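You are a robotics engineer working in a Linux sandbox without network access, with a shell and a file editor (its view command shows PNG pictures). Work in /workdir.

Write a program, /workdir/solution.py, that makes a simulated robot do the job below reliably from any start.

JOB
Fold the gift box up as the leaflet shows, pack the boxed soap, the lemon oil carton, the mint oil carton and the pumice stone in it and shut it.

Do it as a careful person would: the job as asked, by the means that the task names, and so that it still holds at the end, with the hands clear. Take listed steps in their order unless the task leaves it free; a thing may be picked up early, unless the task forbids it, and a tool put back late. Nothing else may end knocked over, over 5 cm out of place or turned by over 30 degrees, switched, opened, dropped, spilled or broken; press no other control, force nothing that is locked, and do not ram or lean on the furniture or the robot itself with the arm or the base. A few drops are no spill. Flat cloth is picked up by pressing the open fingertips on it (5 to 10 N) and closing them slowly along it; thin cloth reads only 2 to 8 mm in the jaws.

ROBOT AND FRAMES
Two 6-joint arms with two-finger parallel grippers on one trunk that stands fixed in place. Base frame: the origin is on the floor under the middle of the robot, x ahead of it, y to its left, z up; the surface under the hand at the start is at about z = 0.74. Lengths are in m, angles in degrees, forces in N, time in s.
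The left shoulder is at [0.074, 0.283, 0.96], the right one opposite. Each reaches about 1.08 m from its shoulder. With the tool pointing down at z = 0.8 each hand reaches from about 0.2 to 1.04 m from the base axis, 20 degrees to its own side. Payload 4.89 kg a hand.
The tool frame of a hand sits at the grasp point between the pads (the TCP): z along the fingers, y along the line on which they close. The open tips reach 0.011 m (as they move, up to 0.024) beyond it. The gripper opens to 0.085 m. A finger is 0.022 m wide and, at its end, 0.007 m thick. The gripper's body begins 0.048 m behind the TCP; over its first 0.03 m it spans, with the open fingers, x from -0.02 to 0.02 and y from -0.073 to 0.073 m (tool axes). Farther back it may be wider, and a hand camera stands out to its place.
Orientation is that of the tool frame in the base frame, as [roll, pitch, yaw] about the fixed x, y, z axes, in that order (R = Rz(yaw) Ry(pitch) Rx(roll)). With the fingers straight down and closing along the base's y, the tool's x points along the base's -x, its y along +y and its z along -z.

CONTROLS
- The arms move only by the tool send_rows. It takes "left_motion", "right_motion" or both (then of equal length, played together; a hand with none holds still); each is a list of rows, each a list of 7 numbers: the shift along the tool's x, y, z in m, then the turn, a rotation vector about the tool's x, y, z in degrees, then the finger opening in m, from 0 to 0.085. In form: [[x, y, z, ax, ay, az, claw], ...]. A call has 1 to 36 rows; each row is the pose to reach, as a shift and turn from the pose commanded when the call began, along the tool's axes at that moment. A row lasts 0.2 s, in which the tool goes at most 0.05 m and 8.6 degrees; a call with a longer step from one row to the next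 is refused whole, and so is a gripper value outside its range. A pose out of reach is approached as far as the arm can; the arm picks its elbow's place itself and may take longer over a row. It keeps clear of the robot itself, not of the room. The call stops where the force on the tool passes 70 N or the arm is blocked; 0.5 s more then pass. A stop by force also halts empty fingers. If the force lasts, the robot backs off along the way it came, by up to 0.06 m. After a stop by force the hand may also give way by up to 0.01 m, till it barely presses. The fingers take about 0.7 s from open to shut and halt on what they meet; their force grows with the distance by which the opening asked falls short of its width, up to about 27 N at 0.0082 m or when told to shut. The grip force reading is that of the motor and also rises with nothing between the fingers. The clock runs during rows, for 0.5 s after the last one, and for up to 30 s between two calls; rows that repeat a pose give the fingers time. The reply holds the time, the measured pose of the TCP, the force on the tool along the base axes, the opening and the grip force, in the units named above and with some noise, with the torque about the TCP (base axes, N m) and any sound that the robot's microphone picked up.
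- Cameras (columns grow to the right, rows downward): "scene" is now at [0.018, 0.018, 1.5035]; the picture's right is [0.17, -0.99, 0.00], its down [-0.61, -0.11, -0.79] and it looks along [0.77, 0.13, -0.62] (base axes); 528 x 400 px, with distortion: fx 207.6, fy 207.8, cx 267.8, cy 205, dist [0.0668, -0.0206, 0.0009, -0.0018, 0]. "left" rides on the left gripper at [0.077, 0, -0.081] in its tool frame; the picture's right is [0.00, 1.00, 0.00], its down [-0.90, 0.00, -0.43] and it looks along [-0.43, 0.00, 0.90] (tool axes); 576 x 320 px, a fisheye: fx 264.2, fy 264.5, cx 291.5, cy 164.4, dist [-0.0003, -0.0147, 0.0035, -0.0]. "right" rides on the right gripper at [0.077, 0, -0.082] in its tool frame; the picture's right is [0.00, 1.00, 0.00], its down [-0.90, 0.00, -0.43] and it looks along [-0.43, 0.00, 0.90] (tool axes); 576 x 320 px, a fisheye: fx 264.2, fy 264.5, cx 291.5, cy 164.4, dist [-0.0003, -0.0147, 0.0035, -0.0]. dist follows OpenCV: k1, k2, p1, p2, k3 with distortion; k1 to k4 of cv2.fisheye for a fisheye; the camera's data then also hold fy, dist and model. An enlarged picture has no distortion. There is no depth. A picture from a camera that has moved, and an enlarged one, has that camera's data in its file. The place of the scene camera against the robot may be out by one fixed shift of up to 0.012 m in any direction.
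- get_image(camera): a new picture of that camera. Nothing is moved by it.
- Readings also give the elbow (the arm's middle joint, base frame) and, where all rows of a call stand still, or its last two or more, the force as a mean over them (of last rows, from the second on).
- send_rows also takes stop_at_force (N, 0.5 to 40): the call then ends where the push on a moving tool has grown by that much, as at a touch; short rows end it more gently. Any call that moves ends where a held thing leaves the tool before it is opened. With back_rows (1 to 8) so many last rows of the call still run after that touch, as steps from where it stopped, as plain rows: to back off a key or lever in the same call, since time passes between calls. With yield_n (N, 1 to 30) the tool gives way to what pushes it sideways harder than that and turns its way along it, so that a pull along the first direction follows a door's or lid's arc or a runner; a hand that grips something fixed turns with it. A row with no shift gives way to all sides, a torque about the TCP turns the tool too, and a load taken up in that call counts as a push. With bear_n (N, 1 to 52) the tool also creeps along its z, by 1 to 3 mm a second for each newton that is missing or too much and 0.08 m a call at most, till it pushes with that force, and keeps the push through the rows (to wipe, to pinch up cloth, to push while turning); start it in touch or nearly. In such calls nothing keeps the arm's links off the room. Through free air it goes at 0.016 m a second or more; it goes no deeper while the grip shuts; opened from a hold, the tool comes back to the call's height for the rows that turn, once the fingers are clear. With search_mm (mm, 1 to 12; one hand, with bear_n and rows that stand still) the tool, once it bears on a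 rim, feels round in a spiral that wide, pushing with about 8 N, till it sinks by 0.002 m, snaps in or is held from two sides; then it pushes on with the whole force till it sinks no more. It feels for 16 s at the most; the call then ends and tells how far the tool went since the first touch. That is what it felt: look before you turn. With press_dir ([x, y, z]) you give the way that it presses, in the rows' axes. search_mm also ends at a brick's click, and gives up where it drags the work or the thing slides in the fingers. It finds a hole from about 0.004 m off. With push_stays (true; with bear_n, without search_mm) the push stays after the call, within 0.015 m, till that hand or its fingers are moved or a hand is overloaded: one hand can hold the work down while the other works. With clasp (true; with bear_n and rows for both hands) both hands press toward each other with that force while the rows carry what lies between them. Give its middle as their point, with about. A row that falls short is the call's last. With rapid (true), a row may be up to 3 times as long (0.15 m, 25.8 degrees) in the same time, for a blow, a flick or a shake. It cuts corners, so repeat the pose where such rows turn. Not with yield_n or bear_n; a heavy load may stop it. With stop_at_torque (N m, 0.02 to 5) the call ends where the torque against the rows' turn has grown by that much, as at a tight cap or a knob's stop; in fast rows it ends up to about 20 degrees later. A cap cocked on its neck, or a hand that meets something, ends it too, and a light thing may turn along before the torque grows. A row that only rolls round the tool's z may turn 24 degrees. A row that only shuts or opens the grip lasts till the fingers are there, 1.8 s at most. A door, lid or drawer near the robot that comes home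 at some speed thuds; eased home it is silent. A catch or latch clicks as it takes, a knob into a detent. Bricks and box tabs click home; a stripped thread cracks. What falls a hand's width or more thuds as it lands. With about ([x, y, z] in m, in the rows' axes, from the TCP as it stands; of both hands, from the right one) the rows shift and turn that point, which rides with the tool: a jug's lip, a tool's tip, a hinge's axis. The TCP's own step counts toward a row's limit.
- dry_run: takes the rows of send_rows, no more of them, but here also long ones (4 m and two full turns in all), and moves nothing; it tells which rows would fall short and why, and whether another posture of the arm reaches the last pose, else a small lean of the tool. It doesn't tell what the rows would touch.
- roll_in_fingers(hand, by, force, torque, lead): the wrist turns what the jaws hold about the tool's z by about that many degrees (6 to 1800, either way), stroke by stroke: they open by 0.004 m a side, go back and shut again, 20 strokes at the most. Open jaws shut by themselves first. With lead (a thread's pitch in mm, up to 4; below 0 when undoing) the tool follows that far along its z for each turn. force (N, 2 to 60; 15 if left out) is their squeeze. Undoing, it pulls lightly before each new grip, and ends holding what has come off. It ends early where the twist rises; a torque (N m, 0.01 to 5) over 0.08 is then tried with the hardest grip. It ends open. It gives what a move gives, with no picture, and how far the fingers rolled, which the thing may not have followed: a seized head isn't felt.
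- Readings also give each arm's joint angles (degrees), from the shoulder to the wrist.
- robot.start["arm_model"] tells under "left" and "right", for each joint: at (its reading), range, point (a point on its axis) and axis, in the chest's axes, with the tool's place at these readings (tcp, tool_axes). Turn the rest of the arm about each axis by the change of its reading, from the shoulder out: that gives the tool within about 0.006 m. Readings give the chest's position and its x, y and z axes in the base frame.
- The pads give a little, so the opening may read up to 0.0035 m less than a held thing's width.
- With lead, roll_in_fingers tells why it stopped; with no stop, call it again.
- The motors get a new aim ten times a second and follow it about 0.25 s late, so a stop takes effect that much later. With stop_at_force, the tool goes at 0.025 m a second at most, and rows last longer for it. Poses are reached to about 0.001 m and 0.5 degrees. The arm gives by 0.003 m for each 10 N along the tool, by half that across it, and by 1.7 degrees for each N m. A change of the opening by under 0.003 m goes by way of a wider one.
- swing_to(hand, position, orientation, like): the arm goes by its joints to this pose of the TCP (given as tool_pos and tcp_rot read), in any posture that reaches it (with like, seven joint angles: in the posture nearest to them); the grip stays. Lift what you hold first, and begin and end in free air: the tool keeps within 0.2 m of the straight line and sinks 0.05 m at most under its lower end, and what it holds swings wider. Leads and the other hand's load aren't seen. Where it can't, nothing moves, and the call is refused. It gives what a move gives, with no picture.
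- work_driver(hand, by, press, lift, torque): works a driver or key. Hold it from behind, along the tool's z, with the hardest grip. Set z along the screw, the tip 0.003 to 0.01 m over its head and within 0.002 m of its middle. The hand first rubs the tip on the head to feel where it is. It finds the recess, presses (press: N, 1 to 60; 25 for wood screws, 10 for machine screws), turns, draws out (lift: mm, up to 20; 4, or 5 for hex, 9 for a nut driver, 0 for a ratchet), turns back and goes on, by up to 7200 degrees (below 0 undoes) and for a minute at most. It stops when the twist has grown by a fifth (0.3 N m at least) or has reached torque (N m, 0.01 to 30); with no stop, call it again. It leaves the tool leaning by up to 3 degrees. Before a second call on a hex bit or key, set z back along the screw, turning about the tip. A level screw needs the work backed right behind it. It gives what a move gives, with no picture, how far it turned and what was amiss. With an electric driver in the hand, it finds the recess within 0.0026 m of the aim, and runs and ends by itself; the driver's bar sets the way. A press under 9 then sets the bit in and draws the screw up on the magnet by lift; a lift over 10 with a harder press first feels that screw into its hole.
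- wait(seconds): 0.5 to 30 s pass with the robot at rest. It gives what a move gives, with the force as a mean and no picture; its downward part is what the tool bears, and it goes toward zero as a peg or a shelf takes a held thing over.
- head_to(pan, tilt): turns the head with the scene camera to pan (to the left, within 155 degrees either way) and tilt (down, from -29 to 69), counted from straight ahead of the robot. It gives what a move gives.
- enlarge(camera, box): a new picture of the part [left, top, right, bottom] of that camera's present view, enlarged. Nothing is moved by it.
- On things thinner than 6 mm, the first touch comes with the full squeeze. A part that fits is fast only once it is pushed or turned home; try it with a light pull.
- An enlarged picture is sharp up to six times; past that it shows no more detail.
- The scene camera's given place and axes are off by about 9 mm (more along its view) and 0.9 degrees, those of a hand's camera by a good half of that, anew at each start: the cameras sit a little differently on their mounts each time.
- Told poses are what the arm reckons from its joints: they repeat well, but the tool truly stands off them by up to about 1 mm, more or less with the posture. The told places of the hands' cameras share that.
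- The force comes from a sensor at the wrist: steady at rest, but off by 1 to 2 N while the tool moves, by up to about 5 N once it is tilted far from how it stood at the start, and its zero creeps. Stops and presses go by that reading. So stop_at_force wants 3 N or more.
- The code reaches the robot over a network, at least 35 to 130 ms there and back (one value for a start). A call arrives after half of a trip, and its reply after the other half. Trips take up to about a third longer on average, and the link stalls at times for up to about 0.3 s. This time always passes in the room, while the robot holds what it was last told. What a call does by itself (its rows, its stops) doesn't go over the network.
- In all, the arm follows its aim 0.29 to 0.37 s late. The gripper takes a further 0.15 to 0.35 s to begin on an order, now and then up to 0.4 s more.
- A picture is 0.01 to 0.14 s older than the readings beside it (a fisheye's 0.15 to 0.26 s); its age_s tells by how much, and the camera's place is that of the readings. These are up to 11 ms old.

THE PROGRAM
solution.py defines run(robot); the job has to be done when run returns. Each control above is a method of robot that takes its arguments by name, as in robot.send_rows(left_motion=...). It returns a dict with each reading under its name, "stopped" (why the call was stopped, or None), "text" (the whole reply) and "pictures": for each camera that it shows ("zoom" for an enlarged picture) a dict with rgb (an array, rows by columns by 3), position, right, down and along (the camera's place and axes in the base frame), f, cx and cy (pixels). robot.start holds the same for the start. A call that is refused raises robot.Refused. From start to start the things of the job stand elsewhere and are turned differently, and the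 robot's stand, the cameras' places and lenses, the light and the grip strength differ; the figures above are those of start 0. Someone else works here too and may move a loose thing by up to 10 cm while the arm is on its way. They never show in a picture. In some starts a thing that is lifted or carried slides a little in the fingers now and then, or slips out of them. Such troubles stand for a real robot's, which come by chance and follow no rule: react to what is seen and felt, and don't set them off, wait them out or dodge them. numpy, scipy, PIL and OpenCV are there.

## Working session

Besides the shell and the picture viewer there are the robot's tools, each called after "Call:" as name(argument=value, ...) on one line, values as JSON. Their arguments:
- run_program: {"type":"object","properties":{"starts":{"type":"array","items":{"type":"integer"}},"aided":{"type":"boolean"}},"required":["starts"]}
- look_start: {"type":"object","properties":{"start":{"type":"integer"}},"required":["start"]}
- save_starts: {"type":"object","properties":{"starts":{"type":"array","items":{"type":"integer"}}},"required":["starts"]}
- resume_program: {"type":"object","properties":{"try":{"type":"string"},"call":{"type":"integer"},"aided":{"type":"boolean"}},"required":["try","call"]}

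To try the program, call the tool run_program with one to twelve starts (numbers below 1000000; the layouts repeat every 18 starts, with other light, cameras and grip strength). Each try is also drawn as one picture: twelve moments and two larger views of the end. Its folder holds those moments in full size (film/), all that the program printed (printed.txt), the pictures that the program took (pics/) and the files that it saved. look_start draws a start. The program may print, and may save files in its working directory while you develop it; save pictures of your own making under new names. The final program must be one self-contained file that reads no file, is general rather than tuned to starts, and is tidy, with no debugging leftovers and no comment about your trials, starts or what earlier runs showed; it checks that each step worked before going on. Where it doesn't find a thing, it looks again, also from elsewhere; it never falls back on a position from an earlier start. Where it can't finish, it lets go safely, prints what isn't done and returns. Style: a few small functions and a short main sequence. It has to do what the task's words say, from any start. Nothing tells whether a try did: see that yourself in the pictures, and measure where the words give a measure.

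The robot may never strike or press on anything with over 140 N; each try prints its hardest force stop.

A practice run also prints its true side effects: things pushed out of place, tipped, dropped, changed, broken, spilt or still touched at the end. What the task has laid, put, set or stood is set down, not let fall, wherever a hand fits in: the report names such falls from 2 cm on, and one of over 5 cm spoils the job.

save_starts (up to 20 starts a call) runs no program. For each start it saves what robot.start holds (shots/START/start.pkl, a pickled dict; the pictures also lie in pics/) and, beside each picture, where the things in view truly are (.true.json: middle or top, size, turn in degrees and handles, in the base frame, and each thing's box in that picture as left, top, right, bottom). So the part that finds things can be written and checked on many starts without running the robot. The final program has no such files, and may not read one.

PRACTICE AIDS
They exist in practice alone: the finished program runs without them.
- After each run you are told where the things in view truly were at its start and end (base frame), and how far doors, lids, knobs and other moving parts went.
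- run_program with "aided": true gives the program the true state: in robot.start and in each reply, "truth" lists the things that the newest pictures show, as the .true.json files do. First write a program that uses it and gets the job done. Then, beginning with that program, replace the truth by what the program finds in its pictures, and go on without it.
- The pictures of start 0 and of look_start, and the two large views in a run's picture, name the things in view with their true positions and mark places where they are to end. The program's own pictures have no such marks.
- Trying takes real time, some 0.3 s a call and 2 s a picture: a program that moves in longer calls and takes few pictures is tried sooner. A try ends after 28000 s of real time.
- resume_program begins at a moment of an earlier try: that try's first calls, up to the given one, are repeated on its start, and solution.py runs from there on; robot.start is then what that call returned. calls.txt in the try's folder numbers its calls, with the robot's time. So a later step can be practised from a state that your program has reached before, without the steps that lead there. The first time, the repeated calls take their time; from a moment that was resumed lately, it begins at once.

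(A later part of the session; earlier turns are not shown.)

Call:
run_program(starts=[34,35,39,50,28,36,21,38,40,41,42,45], aided=true)

```text
start 34: the program ran to its end; ended at 861 s after 348 calls; force stops 0; side effects: none; picture: runs/062_start34/film.png
truly, at the start (base frame, m): gift box middle [0.853, 0.216, 0.741], turned 103.0 degrees; boxed soap middle [0.853, -0.051, 0.762], turned -38.0 degrees; gift box inside top [0.852, 0.215, 0.743], turned 103.0 degrees; lemon oil carton middle [0.776, -0.137, 0.764], turned 42.0 degrees; mint oil carton middle [0.846, -0.2, 0.764], turned 53.0 degrees; pumice stone middle [0.934, -0.125, 0.76], turned 38.0 degrees; gift box lid flap middle [0.596, 0.155, 0.741], turned to 0.0 degrees (shut 90.0, open 0.0); gift box right lid wing middle [0.65, 0.274, 0.741], turned to 0.0 degrees (shut 90.0, open 0.0); gift box lid middle [0.677, 0.174, 0.741], turned to 0.0 degrees (shut 90.0, open 0.0); gift box right back ear middle [0.737, 0.304, 0.741], turned to 0.0 degrees (shut 90.0, open 0.0); gift box left lid wing middle [0.698, 0.073, 0.741], turned to 0.0 degrees (shut 90.0, open 0.0); gift box back wall middle [0.763, 0.194, 0.741], turned to -0.0 degrees (shut 90.0, open 0.0); goods board middle [0.85, -0.129, 0.744], turned -42.0 degrees; gift box left back ear middle [0.789, 0.085, 0.741], turned to 0.0 degrees (shut 90.0, open 0.0); gift box right side middle [0.827, 0.326, 0.741], turned to 0.0 degrees (shut 90.0, open 0.0)
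truly, at the end (base frame, m): gift box middle [0.662, 0.057, 0.742], turned 0.0 degrees; boxed soap middle [0.853, -0.051, 0.762], turned -38.0 degrees; lemon oil carton middle [0.776, -0.137, 0.764], turned 42.0 degrees; mint oil carton middle [0.846, -0.2, 0.764], turned 53.0 degrees; pumice stone middle [0.934, -0.125, 0.76], turned 38.0 degrees; gift box lid middle [0.66, 0.238, 0.742], turned to 0.0 degrees (shut 90.0, open 0.0); gift box left lid wing middle [0.573, 0.24, 0.758], turned to 87.4 degrees (shut 90.0, open 0.0); gift box lid flap middle [0.66, 0.322, 0.742], turned to 0.2 degrees (shut 90.0, open 0.0); gift box back wall middle [0.661, 0.15, 0.742], turned to -0.0 degrees (shut 90.0, open 0.0); gift box left back ear middle [0.594, 0.126, 0.763], turned to 86.4 degrees (shut 90.0, open 0.0); gift box right lid wing middle [0.748, 0.241, 0.758], turned to 89.2 degrees (shut 90.0, open 0.0); gift box right back ear middle [0.728, 0.128, 0.763], turned to 84.4 degrees (shut 90.0, open 0.0); gift box left side middle [0.57, 0.056, 0.763], turned to 89.1 degrees (shut 90.0, open 0.0); gift box right side middle [0.753, 0.058, 0.763], turned to 90.2 degrees (shut 90.0, open 0.0); gift box inner wall middle [0.662, -0.008, 0.764], turned to 90.6 degrees (shut 90.0, open 0.0); gift box wall top middle [0.662, -0.012, 0.785], turned to 88.5 degrees (shut 90.0, open 0.0)
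truly, parts that move: gift box lid flap turns from 90 (shut) to 0 (open) degrees: 0 at the start, 0 to 0.2 on the way, 0.2 at the end; gift box right lid wing turns from 90 (shut) to 0 (open) degrees: 0 at the start, 0 to 155.9 on the way, 89.2 at the end; gift box lid turns from 90 (shut) to 0 (open) degrees: 0 at the start, -0.1 to 0.1 on the way, 0 at the end; gift box right back ear turns from 90 (shut) to 0 (open) degrees: 0 at the start, -42.6 to 146.1 on the way, 84.4 at the end; gift box left lid wing turns from 90 (shut) to 0 (open) degrees: 0 at the start, -1 to 155.3 on the way, 87.4 at the end; gift box back wall turns from 90 (shut) to 0 (open) degrees: -0 at the start, -0.1 to 1.9 on the way, -0 at the end; gift box left back ear turns from 90 (shut) to 0 (open) degrees: 0 at the start, -28.5 to 149.5 on the way, 86.4 at the end; gift box right side turns from 90 (shut) to 0 (open) degrees: 0 at the start, 0 to 150.2 on the way, 90.2 at the end
fold the flap: a pose was out of reach
fold the flap: a pose was out of reach
fold the flap: a pose was out of reach
fold the flap: a pose was out of reach
last: fold the flap real 1657

start 35: the program ran to its end; ended at 886 s after 342 calls; force stops 0; side effects: none; picture: runs/062_start35/film.png
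truly, at the start (base frame, m): gift box middle [0.741, 0.317, 0.741], turned 26.0 degrees; boxed soap middle [0.869, -0.082, 0.762], turned -106.0 degrees; gift box inside top [0.74, 0.318, 0.743], turned 26.0 degrees; lemon oil carton middle [0.76, -0.043, 0.764], turned -26.0 degrees; mint oil carton middle [0.728, -0.132, 0.764], turned -15.0 degrees; pumice stone middle [0.831, -0.185, 0.76], turned -30.0 degrees; gift box left side middle [0.639, 0.267, 0.741], turned to 0.0 degrees (shut 90.0, open 0.0); gift box left back ear middle [0.599, 0.351, 0.741], turned to 0.0 degrees (shut 90.0, open 0.0); gift box left front ear middle [0.681, 0.181, 0.741], turned to -0.0 degrees (shut 90.0, open 0.0); gift box back wall middle [0.7, 0.4, 0.741], turned to -0.0 degrees (shut 90.0, open 0.0); gift box left lid wing middle [0.568, 0.437, 0.741], turned to 0.0 degrees (shut 90.0, open 0.0); gift box front wall middle [0.782, 0.233, 0.741], turned to -0.0 degrees (shut 90.0, open 0.0); gift box lid middle [0.662, 0.48, 0.741], turned to -0.0 degrees (shut 90.0, open 0.0); gift box wall top middle [0.793, 0.21, 0.741], turned to -0.0 degrees (shut 90.0, open 0.0); gift box inner wall middle [0.803, 0.188, 0.741], turned to 0.0 degrees (shut 90.0, open 0.0); gift box right side middle [0.843, 0.366, 0.741], turned to 0.0 degrees (shut 90.0, open 0.0)
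truly, at the end (base frame, m): gift box middle [0.652, 0.203, 0.741], turned -1.0 degrees; goods board middle [0.795, -0.109, 0.744], turned -110.0 degrees; gift box wall top middle [0.65, 0.134, 0.785], turned to 85.5 degrees (shut 90.0, open 0.0); gift box left back ear middle [0.586, 0.273, 0.763], turned to 89.3 degrees (shut 90.0, open 0.0); gift box front wall middle [0.65, 0.131, 0.763], turned to 89.3 degrees (shut 90.0, open 0.0); gift box inner wall middle [0.65, 0.138, 0.764], turned to 93.5 degrees (shut 90.0, open 0.0); gift box lid flap middle [0.65, 0.142, 0.768], turned to 87.2 degrees (shut 90.0, open 0.0); gift box left front ear middle [0.586, 0.136, 0.763], turned to 89.5 degrees (shut 90.0, open 0.0); gift box left lid wing middle [0.564, 0.209, 0.769], turned to 87.4 degrees (shut 90.0, open 0.0); gift box left side middle [0.56, 0.205, 0.763], turned to 89.5 degrees (shut 90.0, open 0.0); gift box back wall middle [0.654, 0.275, 0.763], turned to 87.4 degrees (shut 90.0, open 0.0); gift box lid middle [0.652, 0.21, 0.785], turned to 92.2 degrees (shut 90.0, open 0.0); gift box right lid wing middle [0.74, 0.205, 0.769], turned to 87.3 degrees (shut 90.0, open 0.0); gift box right side middle [0.744, 0.201, 0.763], turned to 89.0 degrees (shut 90.0, open 0.0)
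truly, parts that move: gift box left side turns from 90 (shut) to 0 (open) degrees: 0 at the start, 0 to 148.6 on the way, 89.5 at the end; gift box left back ear turns from 90 (shut) to 0 (open) degrees: 0 at the start, -35.8 to 147.7 on the way, 89.3 at the end; gift box left front ear turns from 90 (shut) to 0 (open) degrees: -0 at the start, -35.8 to 148.6 on the way, 89.5 at the end; gift box back wall turns from 90 (shut) to 0 (open) degrees: -0 at the start, -0.4 to 90.6 on the way, 87.4 at the end; gift box left lid wing turns from 90 (shut) to 0 (open) degrees: 0 at the start, -0.5 to 154.8 on the way, 87.4 at the end; gift box front wall turns from 90 (shut) to 0 (open) degrees: -0 at the start, -0 to 91.6 on the way, 89.3 at the end; gift box lid turns from 90 (shut) to 0 (open) degrees: -0 at the start, -0.2 to 92.2 on the way, 92.2 at the end; gift box wall top turns from 90 (shut) to 0 (open) degrees: -0 at the start, -0 to 98.2 on the way, 85.5 at the end
The box is folded, packed and shut.
last: press the lid home real 1764

start 39: the program ran to its end; ended at 1009 s after 420 calls; force stops 0; side effects: none; picture: runs/062_start39/film.png
truly, at the start (base frame, m): gift box middle [0.826, 0.244, 0.741], turned 27.0 degrees; boxed soap middle [0.876, -0.166, 0.762], turned 161.0 degrees; gift box inside top [0.826, 0.245, 0.743], turned 27.0 degrees; lemon oil carton middle [0.922, -0.06, 0.764], turned -119.0 degrees; mint oil carton middle [0.835, -0.023, 0.764], turned -108.0 degrees; pumice stone middle [0.775, -0.122, 0.76], turned -123.0 degrees; gift box left back ear middle [0.684, 0.276, 0.741], turned to 0.0 degrees (shut 90.0, open 0.0); gift box left lid wing middle [0.652, 0.362, 0.741], turned to 0.0 degrees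 (shut 90.0, open 0.0); gift box left side middle [0.725, 0.193, 0.741], turned to 0.0 degrees (shut 90.0, open 0.0); gift box back wall middle [0.785, 0.327, 0.741], turned to -0.0 degrees (shut 90.0, open 0.0); gift box lid middle [0.745, 0.406, 0.741], turned to -0.0 degrees (shut 90.0, open 0.0); gift box lid flap middle [0.707, 0.48, 0.741], turned to 0.0 degrees (shut 90.0, open 0.0); gift box left front ear middle [0.768, 0.108, 0.741], turned to -0.0 degrees (shut 90.0, open 0.0); gift box front wall middle [0.868, 0.16, 0.741], turned to -0.0 degrees (shut 90.0, open 0.0); goods board middle [0.854, -0.091, 0.744], turned 157.0 degrees; gift box right lid wing middle [0.836, 0.454, 0.741], turned to 0.0 degrees (shut 90.0, open 0.0)
truly, at the end (base frame, m): gift box middle [0.759, 0.162, 0.741], turned -1.0 degrees; goods board middle [0.854, -0.091, 0.744], turned 157.0 degrees; gift box wall top middle [0.758, 0.094, 0.785], turned to 84.0 degrees (shut 90.0, open 0.0); gift box left front ear middle [0.693, 0.095, 0.763], turned to 89.5 degrees (shut 90.0, open 0.0); gift box front wall middle [0.758, 0.09, 0.763], turned to 89.3 degrees (shut 90.0, open 0.0); gift box lid flap middle [0.758, 0.102, 0.769], turned to 86.9 degrees (shut 90.0, open 0.0); gift box inner wall middle [0.758, 0.097, 0.764], turned to 95.1 degrees (shut 90.0, open 0.0); gift box back wall middle [0.76, 0.235, 0.763], turned to 87.0 degrees (shut 90.0, open 0.0); gift box left lid wing middle [0.671, 0.168, 0.769], turned to 87.6 degrees (shut 90.0, open 0.0); gift box left side middle [0.667, 0.164, 0.763], turned to 89.2 degrees (shut 90.0, open 0.0); gift box lid middle [0.759, 0.169, 0.785], turned to 92.4 degrees (shut 90.0, open 0.0); gift box right lid wing middle [0.846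, 0.165, 0.769], turned to 88.7 degrees (shut 90.0, open 0.0); gift box right side middle [0.85, 0.161, 0.763], turned to 90.0 degrees (shut 90.0, open 0.0)
truly, parts that move: gift box left back ear turns from 90 (shut) to 0 (open) degrees: 0 at the start, -37.8 to 147.2 on the way, 89.3 at the end; gift box left lid wing turns from 90 (shut) to 0 (open) degrees: 0 at the start, 0 to 155.6 on the way, 87.6 at the end; gift box left side turns from 90 (shut) to 0 (open) degrees: 0 at the start, 0 to 148.9 on the way, 89.2 at the end; gift box back wall turns from 90 (shut) to 0 (open) degrees: -0 at the start, -0.3 to 90.6 on the way, 87 at the end; gift box lid turns from 90 (shut) to 0 (open) degrees: -0 at the start, -0.1 to 92.5 on the way, 92.4 at the end; gift box lid flap turns from 90 (shut) to 0 (open) degrees: 0 at the start, -0.5 to 106.9 on the way, 86.9 at the end; gift box left front ear turns from 90 (shut) to 0 (open) degrees: -0 at the start, -37.9 to 143.7 on the way, 89.5 at the end; gift box front wall turns from 90 (shut) to 0 (open) degrees: -0 at the start, -0 to 90.7 on the way, 89.3 at the end
The box is folded, packed and shut.
last: press the lid home real 1948

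start 50: the program ran to its end; ended at 878 s after 341 calls; force stops 0; side effects: none; picture: runs/062_start50/film.png
truly, at the start (base frame, m): gift box middle [0.857, 0.196, 0.741], turned 64.0 degrees; boxed soap middle [0.809, -0.174, 0.762], turned 44.0 degrees; gift box inside top [0.855, 0.197, 0.743], turned 64.0 degrees; lemon oil carton middle [0.883, -0.263, 0.764], turned 124.0 degrees; mint oil carton middle [0.956, -0.202, 0.764], turned 135.0 degrees; pumice stone middle [0.894, -0.104, 0.76], turned 120.0 degrees; gift box lid flap middle [0.619, 0.312, 0.741], turned to 0.0 degrees (shut 90.0, open 0.0); gift box left lid wing middle [0.646, 0.184, 0.741], turned to 0.0 degrees (shut 90.0, open 0.0); gift box lid middle [0.694, 0.276, 0.741], turned to 0.0 degrees (shut 90.0, open 0.0); gift box back wall middle [0.773, 0.237, 0.741], turned to -0.0 degrees (shut 90.0, open 0.0); gift box left back ear middle [0.724, 0.135, 0.741], turned to 0.0 degrees (shut 90.0, open 0.0); gift box right lid wing middle [0.737, 0.369, 0.741], turned to 0.0 degrees (shut 90.0, open 0.0); gift box right back ear middle [0.823, 0.338, 0.741], turned to 0.0 degrees (shut 90.0, open 0.0); gift box left side middle [0.807, 0.094, 0.741], turned to 0.0 degrees (shut 90.0, open 0.0); gift box right side middle [0.906, 0.298, 0.741], turned to 0.0 degrees (shut 90.0, open 0.0)
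truly, at the end (base frame, m): gift box middle [0.656, 0.187, 0.741], turned 0.0 degrees; gift box wall top middle [0.656, 0.118, 0.785], turned to 87.5 degrees (shut 90.0, open 0.0); gift box left back ear middle [0.588, 0.256, 0.763], turned to 89.3 degrees (shut 90.0, open 0.0); gift box front wall middle [0.656, 0.115, 0.763], turned to 89.3 degrees (shut 90.0, open 0.0); gift box left front ear middle [0.591, 0.119, 0.763], turned to 89.5 degrees (shut 90.0, open 0.0); gift box inner wall middle [0.656, 0.122, 0.764], turned to 91.6 degrees (shut 90.0, open 0.0); gift box lid flap middle [0.656, 0.127, 0.767], turned to 86.2 degrees (shut 90.0, open 0.0); gift box left lid wing middle [0.568, 0.192, 0.768], turned to 87.3 degrees (shut 90.0, open 0.0); gift box back wall middle [0.656, 0.26, 0.763], turned to 87.0 degrees (shut 90.0, open 0.0); gift box left side middle [0.564, 0.187, 0.763], turned to 89.1 degrees (shut 90.0, open 0.0); goods board middle [0.886, -0.189, 0.744], turned 40.0 degrees; gift box lid middle [0.656, 0.194, 0.784], turned to 93.2 degrees (shut 90.0, open 0.0); gift box right lid wing middle [0.743, 0.191, 0.768], turned to 88.6 degrees (shut 90.0, open 0.0); gift box right side middle [0.747, 0.187, 0.763], turned to 89.2 degrees (shut 90.0, open 0.0)
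truly, parts that move: gift box lid flap turns from 90 (shut) to 0 (open) degrees: 0 at the start, 0 to 100.4 on the way, 86.2 at the end; gift box left lid wing turns from 90 (shut) to 0 (open) degrees: 0 at the start, -0.6 to 151.5 on the way, 87.3 at the end; gift box lid turns from 90 (shut) to 0 (open) degrees: 0 at the start, 0 to 93.2 on the way, 93.2 at the end; gift box back wall turns from 90 (shut) to 0 (open) degrees: -0 at the start, -0.2 to 90.6 on the way, 87 at the end; gift box left back ear turns from 90 (shut) to 0 (open) degrees: 0 at the start, -27.9 to 148.5 on the way, 89.3 at the end; gift box right lid wing turns from 90 (shut) to 0 (open) degrees: 0 at the start, 0 to 155.8 on the way, 88.6 at the end; gift box right back ear turns from 90 (shut) to 0 (open) degrees: 0 at the start, -28 to 143.7 on the way, 89.3 at the end; gift box left side turns from 90 (shut) to 0 (open) degrees: 0 at the start, 0 to 146.5 on the way, 89.1 at the end
The box is folded, packed and shut.
last: press the lid home real 1789

start 28: the program ran to its end; ended at 879 s after 359 calls; force stops 0; side effects: none; picture: runs/062_start28/film.png
truly, at the start (base frame, m): gift box middle [0.819, 0.238, 0.741], turned -1.0 degrees; boxed soap middle [0.744, -0.045, 0.762], turned 1.0 degrees; gift box inside top [0.819, 0.239, 0.743], turned -1.0 degrees; lemon oil carton middle [0.738, -0.16, 0.764], turned 81.0 degrees; mint oil carton middle [0.833, -0.164, 0.764], turned 92.0 degrees; pumice stone middle [0.853, -0.05, 0.76], turned 77.0 degrees; gift box left back ear middle [0.708, 0.332, 0.741], turned to 0.0 degrees (shut 90.0, open 0.0); gift box left side middle [0.706, 0.24, 0.741], turned to 0.0 degrees (shut 90.0, open 0.0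); goods board middle [0.791, -0.107, 0.744], turned -3.0 degrees; gift box left lid wing middle [0.719, 0.424, 0.741], turned to 0.0 degrees (shut 90.0, open 0.0); gift box left front ear middle [0.704, 0.144, 0.741], turned to -0.0 degrees (shut 90.0, open 0.0); gift box back wall middle [0.821, 0.331, 0.741], turned to -0.0 degrees (shut 90.0, open 0.0); gift box lid middle [0.822, 0.419, 0.741], turned to 0.0 degrees (shut 90.0, open 0.0); gift box front wall middle [0.817, 0.144, 0.741], turned to -0.0 degrees (shut 90.0, open 0.0); gift box wall top middle [0.817, 0.12, 0.741], turned to -0.0 degrees (shut 90.0, open 0.0); gift box inner wall middle [0.816, 0.095, 0.741], turned to 0.0 degrees (shut 90.0, open 0.0)
truly, at the end (base frame, m): gift box middle [0.701, 0.184, 0.741], turned 1.0 degrees; goods board middle [0.791, -0.107, 0.744], turned -3.0 degrees; gift box wall top middle [0.702, 0.116, 0.785], turned to 82.2 degrees (shut 90.0, open 0.0); gift box front wall middle [0.702, 0.113, 0.763], turned to 89.4 degrees (shut 90.0, open 0.0); gift box left front ear middle [0.638, 0.115, 0.763], turned to 89.5 degrees (shut 90.0, open 0.0); gift box inner wall middle [0.702, 0.12, 0.764], turned to 96.8 degrees (shut 90.0, open 0.0); gift box lid flap middle [0.702, 0.124, 0.768], turned to 86.5 degrees (shut 90.0, open 0.0); gift box back wall middle [0.7, 0.257, 0.763], turned to 87.0 degrees (shut 90.0, open 0.0); gift box left lid wing middle [0.614, 0.188, 0.768], turned to 88.4 degrees (shut 90.0, open 0.0); gift box left side middle [0.61, 0.183, 0.763], turned to 89.2 degrees (shut 90.0, open 0.0); gift box lid middle [0.701, 0.192, 0.785], turned to 92.9 degrees (shut 90.0, open 0.0); gift box right lid wing middle [0.789, 0.19, 0.768], turned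 to 88.8 degrees (shut 90.0, open 0.0); gift box right side middle [0.793, 0.186, 0.763], turned to 89.7 degrees (shut 90.0, open 0.0)
truly, parts that move: gift box left back ear turns from 90 (shut) to 0 (open) degrees: 0 at the start, -27.9 to 147 on the way, 89.3 at the end; gift box left side turns from 90 (shut) to 0 (open) degrees: 0 at the start, 0 to 146 on the way, 89.2 at the end; gift box left lid wing turns from 90 (shut) to 0 (open) degrees: 0 at the start, 0 to 155.4 on the way, 88.4 at the end; gift box left front ear turns from 90 (shut) to 0 (open) degrees: -0 at the start, -27.9 to 145.8 on the way, 89.5 at the end; gift box back wall turns from 90 (shut) to 0 (open) degrees: -0 at the start, -0.1 to 90.6 on the way, 87 at the end; gift box lid turns from 90 (shut) to 0 (open) degrees: 0 at the start, -0.3 to 92.9 on the way, 92.9 at the end; gift box front wall turns from 90 (shut) to 0 (open) degrees: -0 at the start, -0.1 to 91.2 on the way, 89.4 at the end; gift box wall top turns from 90 (shut) to 0 (open) degrees: -0 at the start, -0.1 to 97.6 on the way, 82.2 at the end
The box is folded, packed and shut.
last: press the lid home real 1781

start 36: the program ran to its end; ended at 932 s after 348 calls; force stops 0; side effects: none; picture: runs/062_start36/film.png
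truly, at the start (base frame, m): gift box middle [0.773, 0.242, 0.741], turned 26.0 degrees; boxed soap middle [0.951, -0.167, 0.762], turned -170.0 degrees; gift box inside top [0.772, 0.244, 0.743], turned 26.0 degrees; lemon oil carton middle [0.938, -0.053, 0.764], turned -90.0 degrees; mint oil carton middle [0.844, -0.063, 0.764], turned -79.0 degrees; pumice stone middle [0.842, -0.179, 0.76], turned -94.0 degrees; gift box left lid wing middle [0.599, 0.362, 0.741], turned to 0.0 degrees (shut 90.0, open 0.0); gift box left back ear middle [0.631, 0.275, 0.741], turned to 0.0 degrees (shut 90.0, open 0.0); gift box lid middle [0.693, 0.405, 0.741], turned to 0.0 degrees (shut 90.0, open 0.0); gift box back wall middle [0.732, 0.326, 0.741], turned to -0.0 degrees (shut 90.0, open 0.0); gift box lid flap middle [0.656, 0.48, 0.741], turned to 0.0 degrees (shut 90.0, open 0.0); gift box left side middle [0.672, 0.192, 0.741], turned to 0.0 degrees (shut 90.0, open 0.0); goods board middle [0.895, -0.113, 0.744], turned -174.0 degrees; gift box right lid wing middle [0.785, 0.453, 0.741], turned to 0.0 degrees (shut 90.0, open 0.0); gift box right back ear middle [0.834, 0.375, 0.741], turned to 0.0 degrees (shut 90.0, open 0.0); gift box left front ear middle [0.714, 0.107, 0.741], turned to -0.0 degrees (shut 90.0, open 0.0)
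truly, at the end (base frame, m): gift box middle [0.682, 0.219, 0.741], turned 0.0 degrees; gift box wall top middle [0.682, 0.151, 0.785], turned to 88.3 degrees (shut 90.0, open 0.0); gift box front wall middle [0.682, 0.147, 0.763], turned to 89.3 degrees (shut 90.0, open 0.0); gift box left front ear middle [0.618, 0.151, 0.763], turned to 89.5 degrees (shut 90.0, open 0.0); gift box inner wall middle [0.682, 0.155, 0.764], turned to 90.8 degrees (shut 90.0, open 0.0); gift box lid flap middle [0.682, 0.159, 0.767], turned to 86.3 degrees (shut 90.0, open 0.0); goods board middle [0.895, -0.113, 0.744], turned -174.0 degrees; gift box left lid wing middle [0.594, 0.223, 0.768], turned to 87.6 degrees (shut 90.0, open 0.0); gift box back wall middle [0.681, 0.292, 0.763], turned to 87.0 degrees (shut 90.0, open 0.0); gift box left side middle [0.59, 0.219, 0.763], turned to 90.3 degrees (shut 90.0, open 0.0); gift box lid middle [0.681, 0.227, 0.784], turned to 93.2 degrees (shut 90.0, open 0.0); gift box right lid wing middle [0.769, 0.224, 0.768], turned to 88.9 degrees (shut 90.0, open 0.0); gift box right side middle [0.773, 0.22, 0.763], turned to 89.4 degrees (shut 90.0, open 0.0)
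truly, parts that move: gift box left lid wing turns from 90 (shut) to 0 (open) degrees: 0 at the start, 0 to 155.4 on the way, 87.6 at the end; gift box left back ear turns from 90 (shut) to 0 (open) degrees: 0 at the start, -61.8 to 145.9 on the way, 89.4 at the end; gift box lid turns from 90 (shut) to 0 (open) degrees: 0 at the start, -0.4 to 93.2 on the way, 93.2 at the end; gift box back wall turns from 90 (shut) to 0 (open) degrees: -0 at the start, -0.1 to 90.6 on the way, 87 at the end; gift box lid flap turns from 90 (shut) to 0 (open) degrees: 0 at the start, 0 to 105 on the way, 86.3 at the end; gift box left side turns from 90 (shut) to 0 (open) degrees: 0 at the start, 0 to 155.5 on the way, 90.3 at the end; gift box right lid wing turns from 90 (shut) to 0 (open) degrees: 0 at the start, 0 to 156 on the way, 88.9 at the end; gift box right back ear turns from 90 (shut) to 0 (open) degrees: 0 at the start, -35.3 to 142.8 on the way, 89.3 at the end
The box is folded, packed and shut.
last: press the lid home real 1843

start 21: the program ran to its end; ended at 1006 s after 430 calls; force stops 0; side effects: none; picture: runs/062_start21/film.png
truly, at the start (base frame, m): gift box middle [0.826, 0.244, 0.741], turned 27.0 degrees; boxed soap middle [0.876, -0.166, 0.762], turned 161.0 degrees; gift box inside top [0.826, 0.245, 0.743], turned 27.0 degrees; lemon oil carton middle [0.922, -0.06, 0.764], turned -119.0 degrees; mint oil carton middle [0.835, -0.023, 0.764], turned -108.0 degrees; pumice stone middle [0.775, -0.122, 0.76], turned -123.0 degrees; gift box left back ear middle [0.684, 0.276, 0.741], turned to 0.0 degrees (shut 90.0, open 0.0); gift box left side middle [0.725, 0.193, 0.741], turned to 0.0 degrees (shut 90.0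, open 0.0); gift box left lid wing middle [0.652, 0.362, 0.741], turned to 0.0 degrees (shut 90.0, open 0.0); gift box back wall middle [0.785, 0.327, 0.741], turned to -0.0 degrees (shut 90.0, open 0.0); gift box left front ear middle [0.768, 0.108, 0.741], turned to -0.0 degrees (shut 90.0, open 0.0); gift box lid middle [0.745, 0.406, 0.741], turned to -0.0 degrees (shut 90.0, open 0.0); goods board middle [0.854, -0.091, 0.744], turned 157.0 degrees; gift box front wall middle [0.868, 0.16, 0.741], turned to -0.0 degrees (shut 90.0, open 0.0); gift box lid flap middle [0.707, 0.48, 0.741], turned to 0.0 degrees (shut 90.0, open 0.0); gift box wall top middle [0.88, 0.138, 0.741], turned to -0.0 degrees (shut 90.0, open 0.0)
truly, at the end (base frame, m): gift box middle [0.757, 0.165, 0.741], turned -2.0 degrees; goods board middle [0.854, -0.091, 0.744], turned 157.0 degrees; gift box wall top middle [0.755, 0.097, 0.785], turned to 84.4 degrees (shut 90.0, open 0.0); gift box front wall middle [0.755, 0.094, 0.763], turned to 89.3 degrees (shut 90.0, open 0.0); gift box left front ear middle [0.69, 0.1, 0.763], turned to 89.5 degrees (shut 90.0, open 0.0); gift box lid flap middle [0.755, 0.105, 0.769], turned to 86.8 degrees (shut 90.0, open 0.0); gift box inner wall middle [0.755, 0.101, 0.764], turned to 94.8 degrees (shut 90.0, open 0.0); gift box back wall middle [0.76, 0.238, 0.763], turned to 86.9 degrees (shut 90.0, open 0.0); gift box left lid wing middle [0.67, 0.173, 0.769], turned to 87.3 degrees (shut 90.0, open 0.0); gift box left side middle [0.666, 0.169, 0.763], turned to 89.0 degrees (shut 90.0, open 0.0); gift box lid middle [0.758, 0.173, 0.785], turned to 92.3 degrees (shut 90.0, open 0.0); gift box right lid wing middle [0.845, 0.166, 0.769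], turned to 87.7 degrees (shut 90.0, open 0.0); gift box right side middle [0.849, 0.162, 0.763], turned to 89.3 degrees (shut 90.0, open 0.0)
truly, parts that move: gift box left back ear turns from 90 (shut) to 0 (open) degrees: 0 at the start, -33.1 to 141.7 on the way, 89.3 at the end; gift box left side turns from 90 (shut) to 0 (open) degrees: 0 at the start, 0 to 147.5 on the way, 89 at the end; gift box left lid wing turns from 90 (shut) to 0 (open) degrees: 0 at the start, 0 to 155.2 on the way, 87.3 at the end; gift box back wall turns from 90 (shut) to 0 (open) degrees: -0 at the start, -0.3 to 90.6 on the way, 86.9 at the end; gift box left front ear turns from 90 (shut) to 0 (open) degrees: -0 at the start, -33.2 to 148.6 on the way, 89.5 at the end; gift box lid turns from 90 (shut) to 0 (open) degrees: -0 at the start, -1.3 to 92.3 on the way, 92.3 at the end; gift box front wall turns from 90 (shut) to 0 (open) degrees: -0 at the start, -0.1 to 90.6 on the way, 89.3 at the end; gift box lid flap turns from 90 (shut) to 0 (open) degrees: 0 at the start, -0.7 to 97.3 on the way, 86.8 at the end
The box is folded, packed and shut.
last: press the lid home real 1913

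start 38: the program ran to its end; ended at 907 s after 352 calls; force stops 0; side effects: none; picture: runs/062_start38/film.png
truly, at the start (base frame, m): gift box middle [0.789, 0.129, 0.741], turned 40.0 degrees; boxed soap middle [0.781, -0.24, 0.762], turned 92.0 degrees; gift box inside top [0.788, 0.13, 0.743], turned 40.0 degrees; lemon oil carton middle [0.896, -0.244, 0.764], turned 172.0 degrees; mint oil carton middle [0.899, -0.149, 0.764], turned -177.0 degrees; pumice stone middle [0.785, -0.13, 0.76], turned 168.0 degrees; gift box left lid wing middle [0.592, 0.204, 0.741], turned to 0.0 degrees (shut 90.0, open 0.0); gift box left back ear middle [0.643, 0.127, 0.741], turned to 0.0 degrees (shut 90.0, open 0.0); goods board middle [0.843, -0.192, 0.744], turned 88.0 degrees; gift box lid middle [0.673, 0.268, 0.741], turned to -0.0 degrees (shut 90.0, open 0.0); gift box lid flap middle [0.619, 0.332, 0.741], turned to 0.0 degrees (shut 90.0, open 0.0); gift box back wall middle [0.729, 0.2, 0.741], turned to -0.0 degrees (shut 90.0, open 0.0); gift box left side middle [0.702, 0.056, 0.741], turned to 0.0 degrees (shut 90.0, open 0.0); gift box left front ear middle [0.763, -0.017, 0.741], turned to -0.0 degrees (shut 90.0, open 0.0); gift box right lid wing middle [0.75, 0.336, 0.741], turned to 0.0 degrees (shut 90.0, open 0.0); gift box right back ear middle [0.816, 0.272, 0.741], turned to 0.0 degrees (shut 90.0, open 0.0)
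truly, at the end (base frame, m): gift box middle [0.656, 0.184, 0.741], turned 0.0 degrees; gift box wall top middle [0.656, 0.116, 0.785], turned to 86.6 degrees (shut 90.0, open 0.0); gift box front wall middle [0.656, 0.113, 0.763], turned to 89.3 degrees (shut 90.0, open 0.0); gift box left front ear middle [0.592, 0.116, 0.763], turned to 89.5 degrees (shut 90.0, open 0.0); goods board middle [0.843, -0.192, 0.744], turned 88.0 degrees; gift box inner wall middle [0.656, 0.12, 0.764], turned to 92.7 degrees (shut 90.0, open 0.0); gift box lid flap middle [0.656, 0.124, 0.768], turned to 86.5 degrees (shut 90.0, open 0.0); gift box left lid wing middle [0.569, 0.189, 0.769], turned to 87.5 degrees (shut 90.0, open 0.0); gift box back wall middle [0.657, 0.257, 0.763], turned to 87.0 degrees (shut 90.0, open 0.0); gift box left side middle [0.565, 0.185, 0.763], turned to 89.9 degrees (shut 90.0, open 0.0); gift box lid middle [0.656, 0.192, 0.785], turned to 92.6 degrees (shut 90.0, open 0.0); gift box right lid wing middle [0.744, 0.188, 0.769], turned to 87.9 degrees (shut 90.0, open 0.0); gift box right side middle [0.748, 0.184, 0.763], turned to 89.0 degrees (shut 90.0, open 0.0)
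truly, parts that move: gift box left lid wing turns from 90 (shut) to 0 (open) degrees: 0 at the start, -0.6 to 155.3 on the way, 87.5 at the end; gift box left back ear turns from 90 (shut) to 0 (open) degrees: 0 at the start, -50.6 to 145.7 on the way, 89.3 at the end; gift box lid turns from 90 (shut) to 0 (open) degrees: -0 at the start, -0.2 to 92.6 on the way, 92.6 at the end; gift box lid flap turns from 90 (shut) to 0 (open) degrees: 0 at the start, 0 to 99.1 on the way, 86.5 at the end; gift box back wall turns from 90 (shut) to 0 (open) degrees: -0 at the start, -0.1 to 90.6 on the way, 87 at the end; gift box left side turns from 90 (shut) to 0 (open) degrees: 0 at the start, 0 to 152.4 on the way, 89.9 at the end; gift box left front ear turns from 90 (shut) to 0 (open) degrees: -0 at the start, -50.7 to 150 on the way, 89.5 at the end; gift box right lid wing turns from 90 (shut) to 0 (open) degrees: 0 at the start, 0 to 155.2 on the way, 87.9 at the end
pack the mint oil carton: stopped in row 10 (right hand): the held thing left the tool; the commanded pose is 
The box is folded, packed and shut.
last: press the lid home real 1879

start 40: the program ran to its end; ended at 899 s after 341 calls; force stops 0; side effects: none; picture: runs/062_start40/film.png
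truly, at the start (base frame, m): gift box middle [0.765, 0.321, 0.741], turned 30.0 degrees; boxed soap middle [0.977, -0.168, 0.762], turned -123.0 degrees; gift box inside top [0.764, 0.322, 0.743], turned 30.0 degrees; lemon oil carton middle [0.885, -0.099, 0.764], turned -43.0 degrees; mint oil carton middle [0.828, -0.174, 0.764], turned -32.0 degrees; pumice stone middle [0.911, -0.256, 0.76], turned -47.0 degrees; gift box left side middle [0.666, 0.265, 0.741], turned to 0.0 degrees (shut 90.0, open 0.0); gift box left front ear middle [0.714, 0.182, 0.741], turned to -0.0 degrees (shut 90.0, open 0.0); gift box left back ear middle [0.621, 0.345, 0.741], turned to 0.0 degrees (shut 90.0, open 0.0); goods board middle [0.899, -0.172, 0.744], turned -127.0 degrees; gift box left lid wing middle [0.584, 0.43, 0.741], turned to 0.0 degrees (shut 90.0, open 0.0); gift box front wall middle [0.811, 0.24, 0.741], turned to -0.0 degrees (shut 90.0, open 0.0); gift box back wall middle [0.718, 0.402, 0.741], turned to -0.0 degrees (shut 90.0, open 0.0); gift box wall top middle [0.823, 0.218, 0.741], turned to -0.0 degrees (shut 90.0, open 0.0); gift box inner wall middle [0.835, 0.197, 0.741], turned to 0.0 degrees (shut 90.0, open 0.0)
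truly, at the end (base frame, m): gift box middle [0.654, 0.202, 0.741], turned -1.0 degrees; gift box wall top middle [0.652, 0.134, 0.785], turned to 85.9 degrees (shut 90.0, open 0.0); gift box front wall middle [0.652, 0.13, 0.763], turned to 89.3 degrees (shut 90.0, open 0.0); gift box lid flap middle [0.652, 0.142, 0.77], turned to 87.1 degrees (shut 90.0, open 0.0); gift box inner wall middle [0.652, 0.137, 0.764], turned to 93.3 degrees (shut 90.0, open 0.0); gift box left front ear middle [0.588, 0.135, 0.763], turned to 89.6 degrees (shut 90.0, open 0.0); gift box left lid wing middle [0.566, 0.208, 0.77], turned to 87.7 degrees (shut 90.0, open 0.0); gift box back wall middle [0.656, 0.275, 0.763], turned to 86.9 degrees (shut 90.0, open 0.0); gift box left side middle [0.563, 0.204, 0.763], turned to 90.5 degrees (shut 90.0, open 0.0); goods board middle [0.899, -0.172, 0.744], turned -127.0 degrees; gift box lid middle [0.654, 0.209, 0.786], turned to 92.0 degrees (shut 90.0, open 0.0); gift box right lid wing middle [0.741, 0.204, 0.77], turned to 88.3 degrees (shut 90.0, open 0.0); gift box right side middle [0.746, 0.2, 0.763], turned to 89.4 degrees (shut 90.0, open 0.0)
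truly, parts that move: gift box left side turns from 90 (shut) to 0 (open) degrees: 0 at the start, 0 to 155.3 on the way, 90.5 at the end; gift box left front ear turns from 90 (shut) to 0 (open) degrees: -0 at the start, -61.1 to 147.1 on the way, 89.6 at the end; gift box left back ear turns from 90 (shut) to 0 (open) degrees: 0 at the start, -61.1 to 146.8 on the way, 89.4 at the end; gift box left lid wing turns from 90 (shut) to 0 (open) degrees: 0 at the start, -1.1 to 155.2 on the way, 87.7 at the end; gift box front wall turns from 90 (shut) to 0 (open) degrees: -0 at the start, -0 to 90.8 on the way, 89.3 at the end; gift box back wall turns from 90 (shut) to 0 (open) degrees: -0 at the start, -0.3 to 90.6 on the way, 86.9 at the end; gift box wall top turns from 90 (shut) to 0 (open) degrees: -0 at the start, -0 to 98.3 on the way, 85.9 at the end; gift box inner wall turns from 90 (shut) to 0 (open) degrees: 0 at the start, 0 to 109.4 on the way, 93.3 at the end
The box is folded, packed and shut.
last: press the lid home real 1762

start 41: the program ran to its end; ended at 1002 s after 395 calls; force stops 0; side effects: none; picture: runs/062_start41/film.png
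truly, at the start (base frame, m): gift box middle [0.738, 0.227, 0.741], turned -24.0 degrees; boxed soap middle [0.799, -0.144, 0.762], turned 70.0 degrees; gift box inside top [0.739, 0.229, 0.743], turned -24.0 degrees; lemon oil carton middle [0.903, -0.191, 0.764], turned 150.0 degrees; mint oil carton middle [0.943, -0.105, 0.764], turned 161.0 degrees; pumice stone middle [0.844, -0.044, 0.76], turned 146.0 degrees; gift box left side middle [0.635, 0.273, 0.741], turned to 0.0 degrees (shut 90.0, open 0.0); gift box left front ear middle [0.597, 0.186, 0.741], turned to -0.0 degrees (shut 90.0, open 0.0); gift box left back ear middle [0.672, 0.357, 0.741], turned to 0.0 degrees (shut 90.0, open 0.0); gift box front wall middle [0.701, 0.142, 0.741], turned to -0.0 degrees (shut 90.0, open 0.0); gift box back wall middle [0.776, 0.313, 0.741], turned to -0.0 degrees (shut 90.0, open 0.0); gift box wall top middle [0.691, 0.119, 0.741], turned to -0.0 degrees (shut 90.0, open 0.0); gift box inner wall middle [0.681, 0.097, 0.741], turned to 0.0 degrees (shut 90.0, open 0.0); gift box right side middle [0.842, 0.182, 0.741], turned to 0.0 degrees (shut 90.0, open 0.0); gift box left lid wing middle [0.718, 0.437, 0.741], turned to 0.0 degrees (shut 90.0, open 0.0); gift box lid middle [0.812, 0.393, 0.741], turned to 0.0 degrees (shut 90.0, open 0.0)
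truly, at the end (base frame, m): gift box middle [0.658, 0.192, 0.741], turned -3.0 degrees; gift box wall top middle [0.655, 0.123, 0.785], turned to 85.6 degrees (shut 90.0, open 0.0); gift box front wall middle [0.655, 0.12, 0.763], turned to 89.3 degrees (shut 90.0, open 0.0); gift box lid flap middle [0.656, 0.131, 0.77], turned to 87.0 degrees (shut 90.0, open 0.0); gift box inner wall middle [0.656, 0.127, 0.764], turned to 93.6 degrees (shut 90.0, open 0.0); gift box left front ear middle [0.591, 0.126, 0.763], turned to 89.5 degrees (shut 90.0, open 0.0); goods board middle [0.874, -0.123, 0.744], turned 66.0 degrees; gift box left lid wing middle [0.571, 0.2, 0.77], turned to 87.3 degrees (shut 90.0, open 0.0); gift box back wall middle [0.662, 0.264, 0.763], turned to 86.9 degrees (shut 90.0, open 0.0); gift box left side middle [0.567, 0.196, 0.763], turned to 89.0 degrees (shut 90.0, open 0.0); gift box lid middle [0.659, 0.199, 0.786], turned to 92.1 degrees (shut 90.0, open 0.0); gift box right lid wing middle [0.746, 0.192, 0.77], turned to 88.5 degrees (shut 90.0, open 0.0); gift box right side middle [0.75, 0.188, 0.763], turned to 89.0 degrees (shut 90.0, open 0.0)
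truly, parts that move: gift box left side turns from 90 (shut) to 0 (open) degrees: 0 at the start, 0 to 148.2 on the way, 89 at the end; gift box left front ear turns from 90 (shut) to 0 (open) degrees: -0 at the start, -34.4 to 147.1 on the way, 89.5 at the end; gift box left back ear turns from 90 (shut) to 0 (open) degrees: 0 at the start, -34.3 to 145 on the way, 89.3 at the end; gift box front wall turns from 90 (shut) to 0 (open) degrees: -0 at the start, -0 to 90.7 on the way, 89.3 at the end; gift box back wall turns from 90 (shut) to 0 (open) degrees: -0 at the start, -0.2 to 90.6 on the way, 86.9 at the end; gift box wall top turns from 90 (shut) to 0 (open) degrees: -0 at the start, -0 to 97.5 on the way, 85.6 at the end; gift box inner wall turns from 90 (shut) to 0 (open) degrees: 0 at the start, 0 to 110.5 on the way, 93.6 at the end; gift box right side turns from 90 (shut) to 0 (open) degrees: 0 at the start, 0 to 146.6 on the way, 89 at the end
The box is folded, packed and shut.
last: press the lid home real 1984

start 42: the program ran to its end; ended at 1063 s after 419 calls; force stops 0; side effects: none; picture: runs/062_start42/film.png
truly, at the start (base frame, m): gift box middle [0.815, 0.318, 0.741], turned 44.0 degrees; boxed soap middle [0.855, -0.241, 0.762], turned 112.0 degrees; gift box inside top [0.814, 0.319, 0.743], turned 44.0 degrees; lemon oil carton middle [0.964, -0.205, 0.764], turned -168.0 degrees; mint oil carton middle [0.934, -0.115, 0.764], turned -157.0 degrees; pumice stone middle [0.82, -0.137, 0.76], turned -172.0 degrees; gift box left back ear middle [0.669, 0.306, 0.741], turned to 0.0 degrees (shut 90.0, open 0.0); gift box left lid wing middle [0.612, 0.378, 0.741], turned to 0.0 degrees (shut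 90.0, open 0.0); gift box left side middle [0.734, 0.239, 0.741], turned to 0.0 degrees (shut 90.0, open 0.0); goods board middle [0.896, -0.175, 0.744], turned 108.0 degrees; gift box back wall middle [0.75, 0.385, 0.741], turned to -0.0 degrees (shut 90.0, open 0.0); gift box lid middle [0.688, 0.448, 0.741], turned to -0.0 degrees (shut 90.0, open 0.0); gift box left front ear middle [0.801, 0.171, 0.741], turned to -0.0 degrees (shut 90.0, open 0.0); gift box lid flap middle [0.63, 0.508, 0.741], turned to -0.0 degrees (shut 90.0, open 0.0); gift box front wall middle [0.88, 0.252, 0.741], turned to -0.0 degrees (shut 90.0, open 0.0)
truly, at the end (base frame, m): gift box middle [0.659, 0.198, 0.741], turned 0.0 degrees; gift box wall top middle [0.659, 0.129, 0.785], turned to 84.4 degrees (shut 90.0, open 0.0); gift box front wall middle [0.659, 0.126, 0.763], turned to 89.3 degrees (shut 90.0, open 0.0); gift box left front ear middle [0.595, 0.13, 0.763], turned to 89.5 degrees (shut 90.0, open 0.0); gift box lid flap middle [0.659, 0.138, 0.769], turned to 86.9 degrees (shut 90.0, open 0.0); gift box inner wall middle [0.659, 0.133, 0.764], turned to 94.6 degrees (shut 90.0, open 0.0); gift box left lid wing middle [0.572, 0.202, 0.769], turned to 88.2 degrees (shut 90.0, open 0.0); gift box back wall middle [0.659, 0.271, 0.763], turned to 87.0 degrees (shut 90.0, open 0.0); gift box left side middle [0.568, 0.198, 0.763], turned to 89.0 degrees (shut 90.0, open 0.0); goods board middle [0.896, -0.175, 0.744], turned 108.0 degrees; gift box lid middle [0.659, 0.205, 0.785], turned to 92.5 degrees (shut 90.0, open 0.0); gift box right lid wing middle [0.747, 0.202, 0.769], turned to 87.8 degrees (shut 90.0, open 0.0); gift box right side middle [0.751, 0.198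, 0.763], turned to 89.0 degrees (shut 90.0, open 0.0)
truly, parts that move: gift box left back ear turns from 90 (shut) to 0 (open) degrees: 0 at the start, -27.9 to 147 on the way, 89.3 at the end; gift box left lid wing turns from 90 (shut) to 0 (open) degrees: 0 at the start, -0.3 to 155.5 on the way, 88.2 at the end; gift box left side turns from 90 (shut) to 0 (open) degrees: 0 at the start, -0.7 to 146.5 on the way, 89 at the end; gift box back wall turns from 90 (shut) to 0 (open) degrees: -0 at the start, -0.2 to 90.6 on the way, 87 at the end; gift box lid turns from 90 (shut) to 0 (open) degrees: -0 at the start, -2.2 to 92.5 on the way, 92.5 at the end; gift box left front ear turns from 90 (shut) to 0 (open) degrees: -0 at the start, -27.9 to 147.9 on the way, 89.5 at the end; gift box lid flap turns from 90 (shut) to 0 (open) degrees: -0 at the start, -0 to 103.7 on the way, 86.9 at the end; gift box front wall turns from 90 (shut) to 0 (open) degrees: -0 at the start, -0 to 90.7 on the way, 89.3 at the end
The box is folded, packed and shut.
last: press the lid home real 1970

start 45: the program ran to its end; ended at 1137 s after 446 calls; force stops 0; side effects: none; picture: runs/062_start45/film.png
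truly, at the start (base frame, m): gift box middle [0.787, -0.351, 0.741], turned -157.0 degrees; boxed soap middle [0.537, -0.641, 0.762], turned 151.0 degrees; gift box inside top [0.788, -0.353, 0.743], turned -157.0 degrees; lemon oil carton middle [0.599, -0.544, 0.764], turned -129.0 degrees; mint oil carton middle [0.519, -0.493, 0.764], turned -118.0 degrees; pumice stone middle [0.444, -0.582, 0.76], turned -133.0 degrees; goods board middle [0.527, -0.564, 0.744], turned 147.0 degrees; gift box inner wall middle [0.731, -0.22, 0.741], turned to 0.0 degrees (shut 90.0, open 0.0); gift box right front ear middle [0.646, -0.308, 0.741], turned to -0.0 degrees (shut 90.0, open 0.0); gift box right side middle [0.683, -0.396, 0.741], turned to 0.0 degrees (shut 90.0, open 0.0); gift box wall top middle [0.74, -0.243, 0.741], turned to -0.0 degrees (shut 90.0, open 0.0); gift box front wall middle [0.75, -0.265, 0.741], turned to -0.0 degrees (shut 90.0, open 0.0); gift box right back ear middle [0.72, -0.481, 0.741], turned to 0.0 degrees (shut 90.0, open 0.0); gift box left front ear middle [0.853, -0.219, 0.741], turned to -0.0 degrees (shut 90.0, open 0.0); gift box right lid wing middle [0.765, -0.561, 0.741], turned to 0.0 degrees (shut 90.0, open 0.0)
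truly, at the end (base frame, m): gift box middle [0.658, -0.325, 0.741], turned 14.0 degrees; goods board middle [0.527, -0.564, 0.744], turned 147.0 degrees; gift box wall top middle [0.675, -0.392, 0.785], turned to 86.2 degrees (shut 90.0, open 0.0); gift box left side middle [0.569, -0.348, 0.763], turned to 89.2 degrees (shut 90.0, open 0.0); gift box left lid wing middle [0.572, -0.343, 0.769], turned to 87.3 degrees (shut 90.0, open 0.0); gift box back wall middle [0.64, -0.255, 0.763], turned to 87.0 degrees (shut 90.0, open 0.0); gift box front wall middle [0.675, -0.395, 0.763], turned to 89.3 degrees (shut 90.0, open 0.0); gift box lid flap middle [0.673, -0.384, 0.769], turned to 86.9 degrees (shut 90.0, open 0.0); gift box inner wall middle [0.674, -0.388, 0.764], turned to 92.8 degrees (shut 90.0, open 0.0); gift box left back ear middle [0.575, -0.276, 0.763], turned to 89.3 degrees (shut 90.0, open 0.0); gift box right lid wing middle [0.741, -0.3, 0.769], turned to 88.8 degrees (shut 90.0, open 0.0); gift box lid middle [0.656, -0.318, 0.785], turned to 92.4 degrees (shut 90.0, open 0.0); gift box right side middle [0.747, -0.303, 0.763], turned to 89.3 degrees (shut 90.0, open 0.0)
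truly, parts that move: gift box inner wall turns from 90 (shut) to 0 (open) degrees: 0 at the start, 0 to 110.8 on the way, 92.8 at the end; gift box right front ear turns from 90 (shut) to 0 (open) degrees: -0 at the start, -35.4 to 147.8 on the way, 89.5 at the end; gift box right side turns from 90 (shut) to 0 (open) degrees: 0 at the start, 0 to 148.3 on the way, 89.3 at the end; gift box wall top turns from 90 (shut) to 0 (open) degrees: -0 at the start, -0 to 97.1 on the way, 86.2 at the end; gift box front wall turns from 90 (shut) to 0 (open) degrees: -0 at the start, -0 to 90.6 on the way, 89.3 at the end; gift box right back ear turns from 90 (shut) to 0 (open) degrees: 0 at the start, -35.4 to 144.2 on the way, 89.3 at the end; gift box left front ear turns from 90 (shut) to 0 (open) degrees: -0 at the start, -45.6 to 150.3 on the way, 89.5 at the end; gift box right lid wing turns from 90 (shut) to 0 (open) degrees: 0 at the start, 0 to 155.4 on the way, 88.8 at the end
The box is folded, packed and shut.
last: press the lid home real 2059
```

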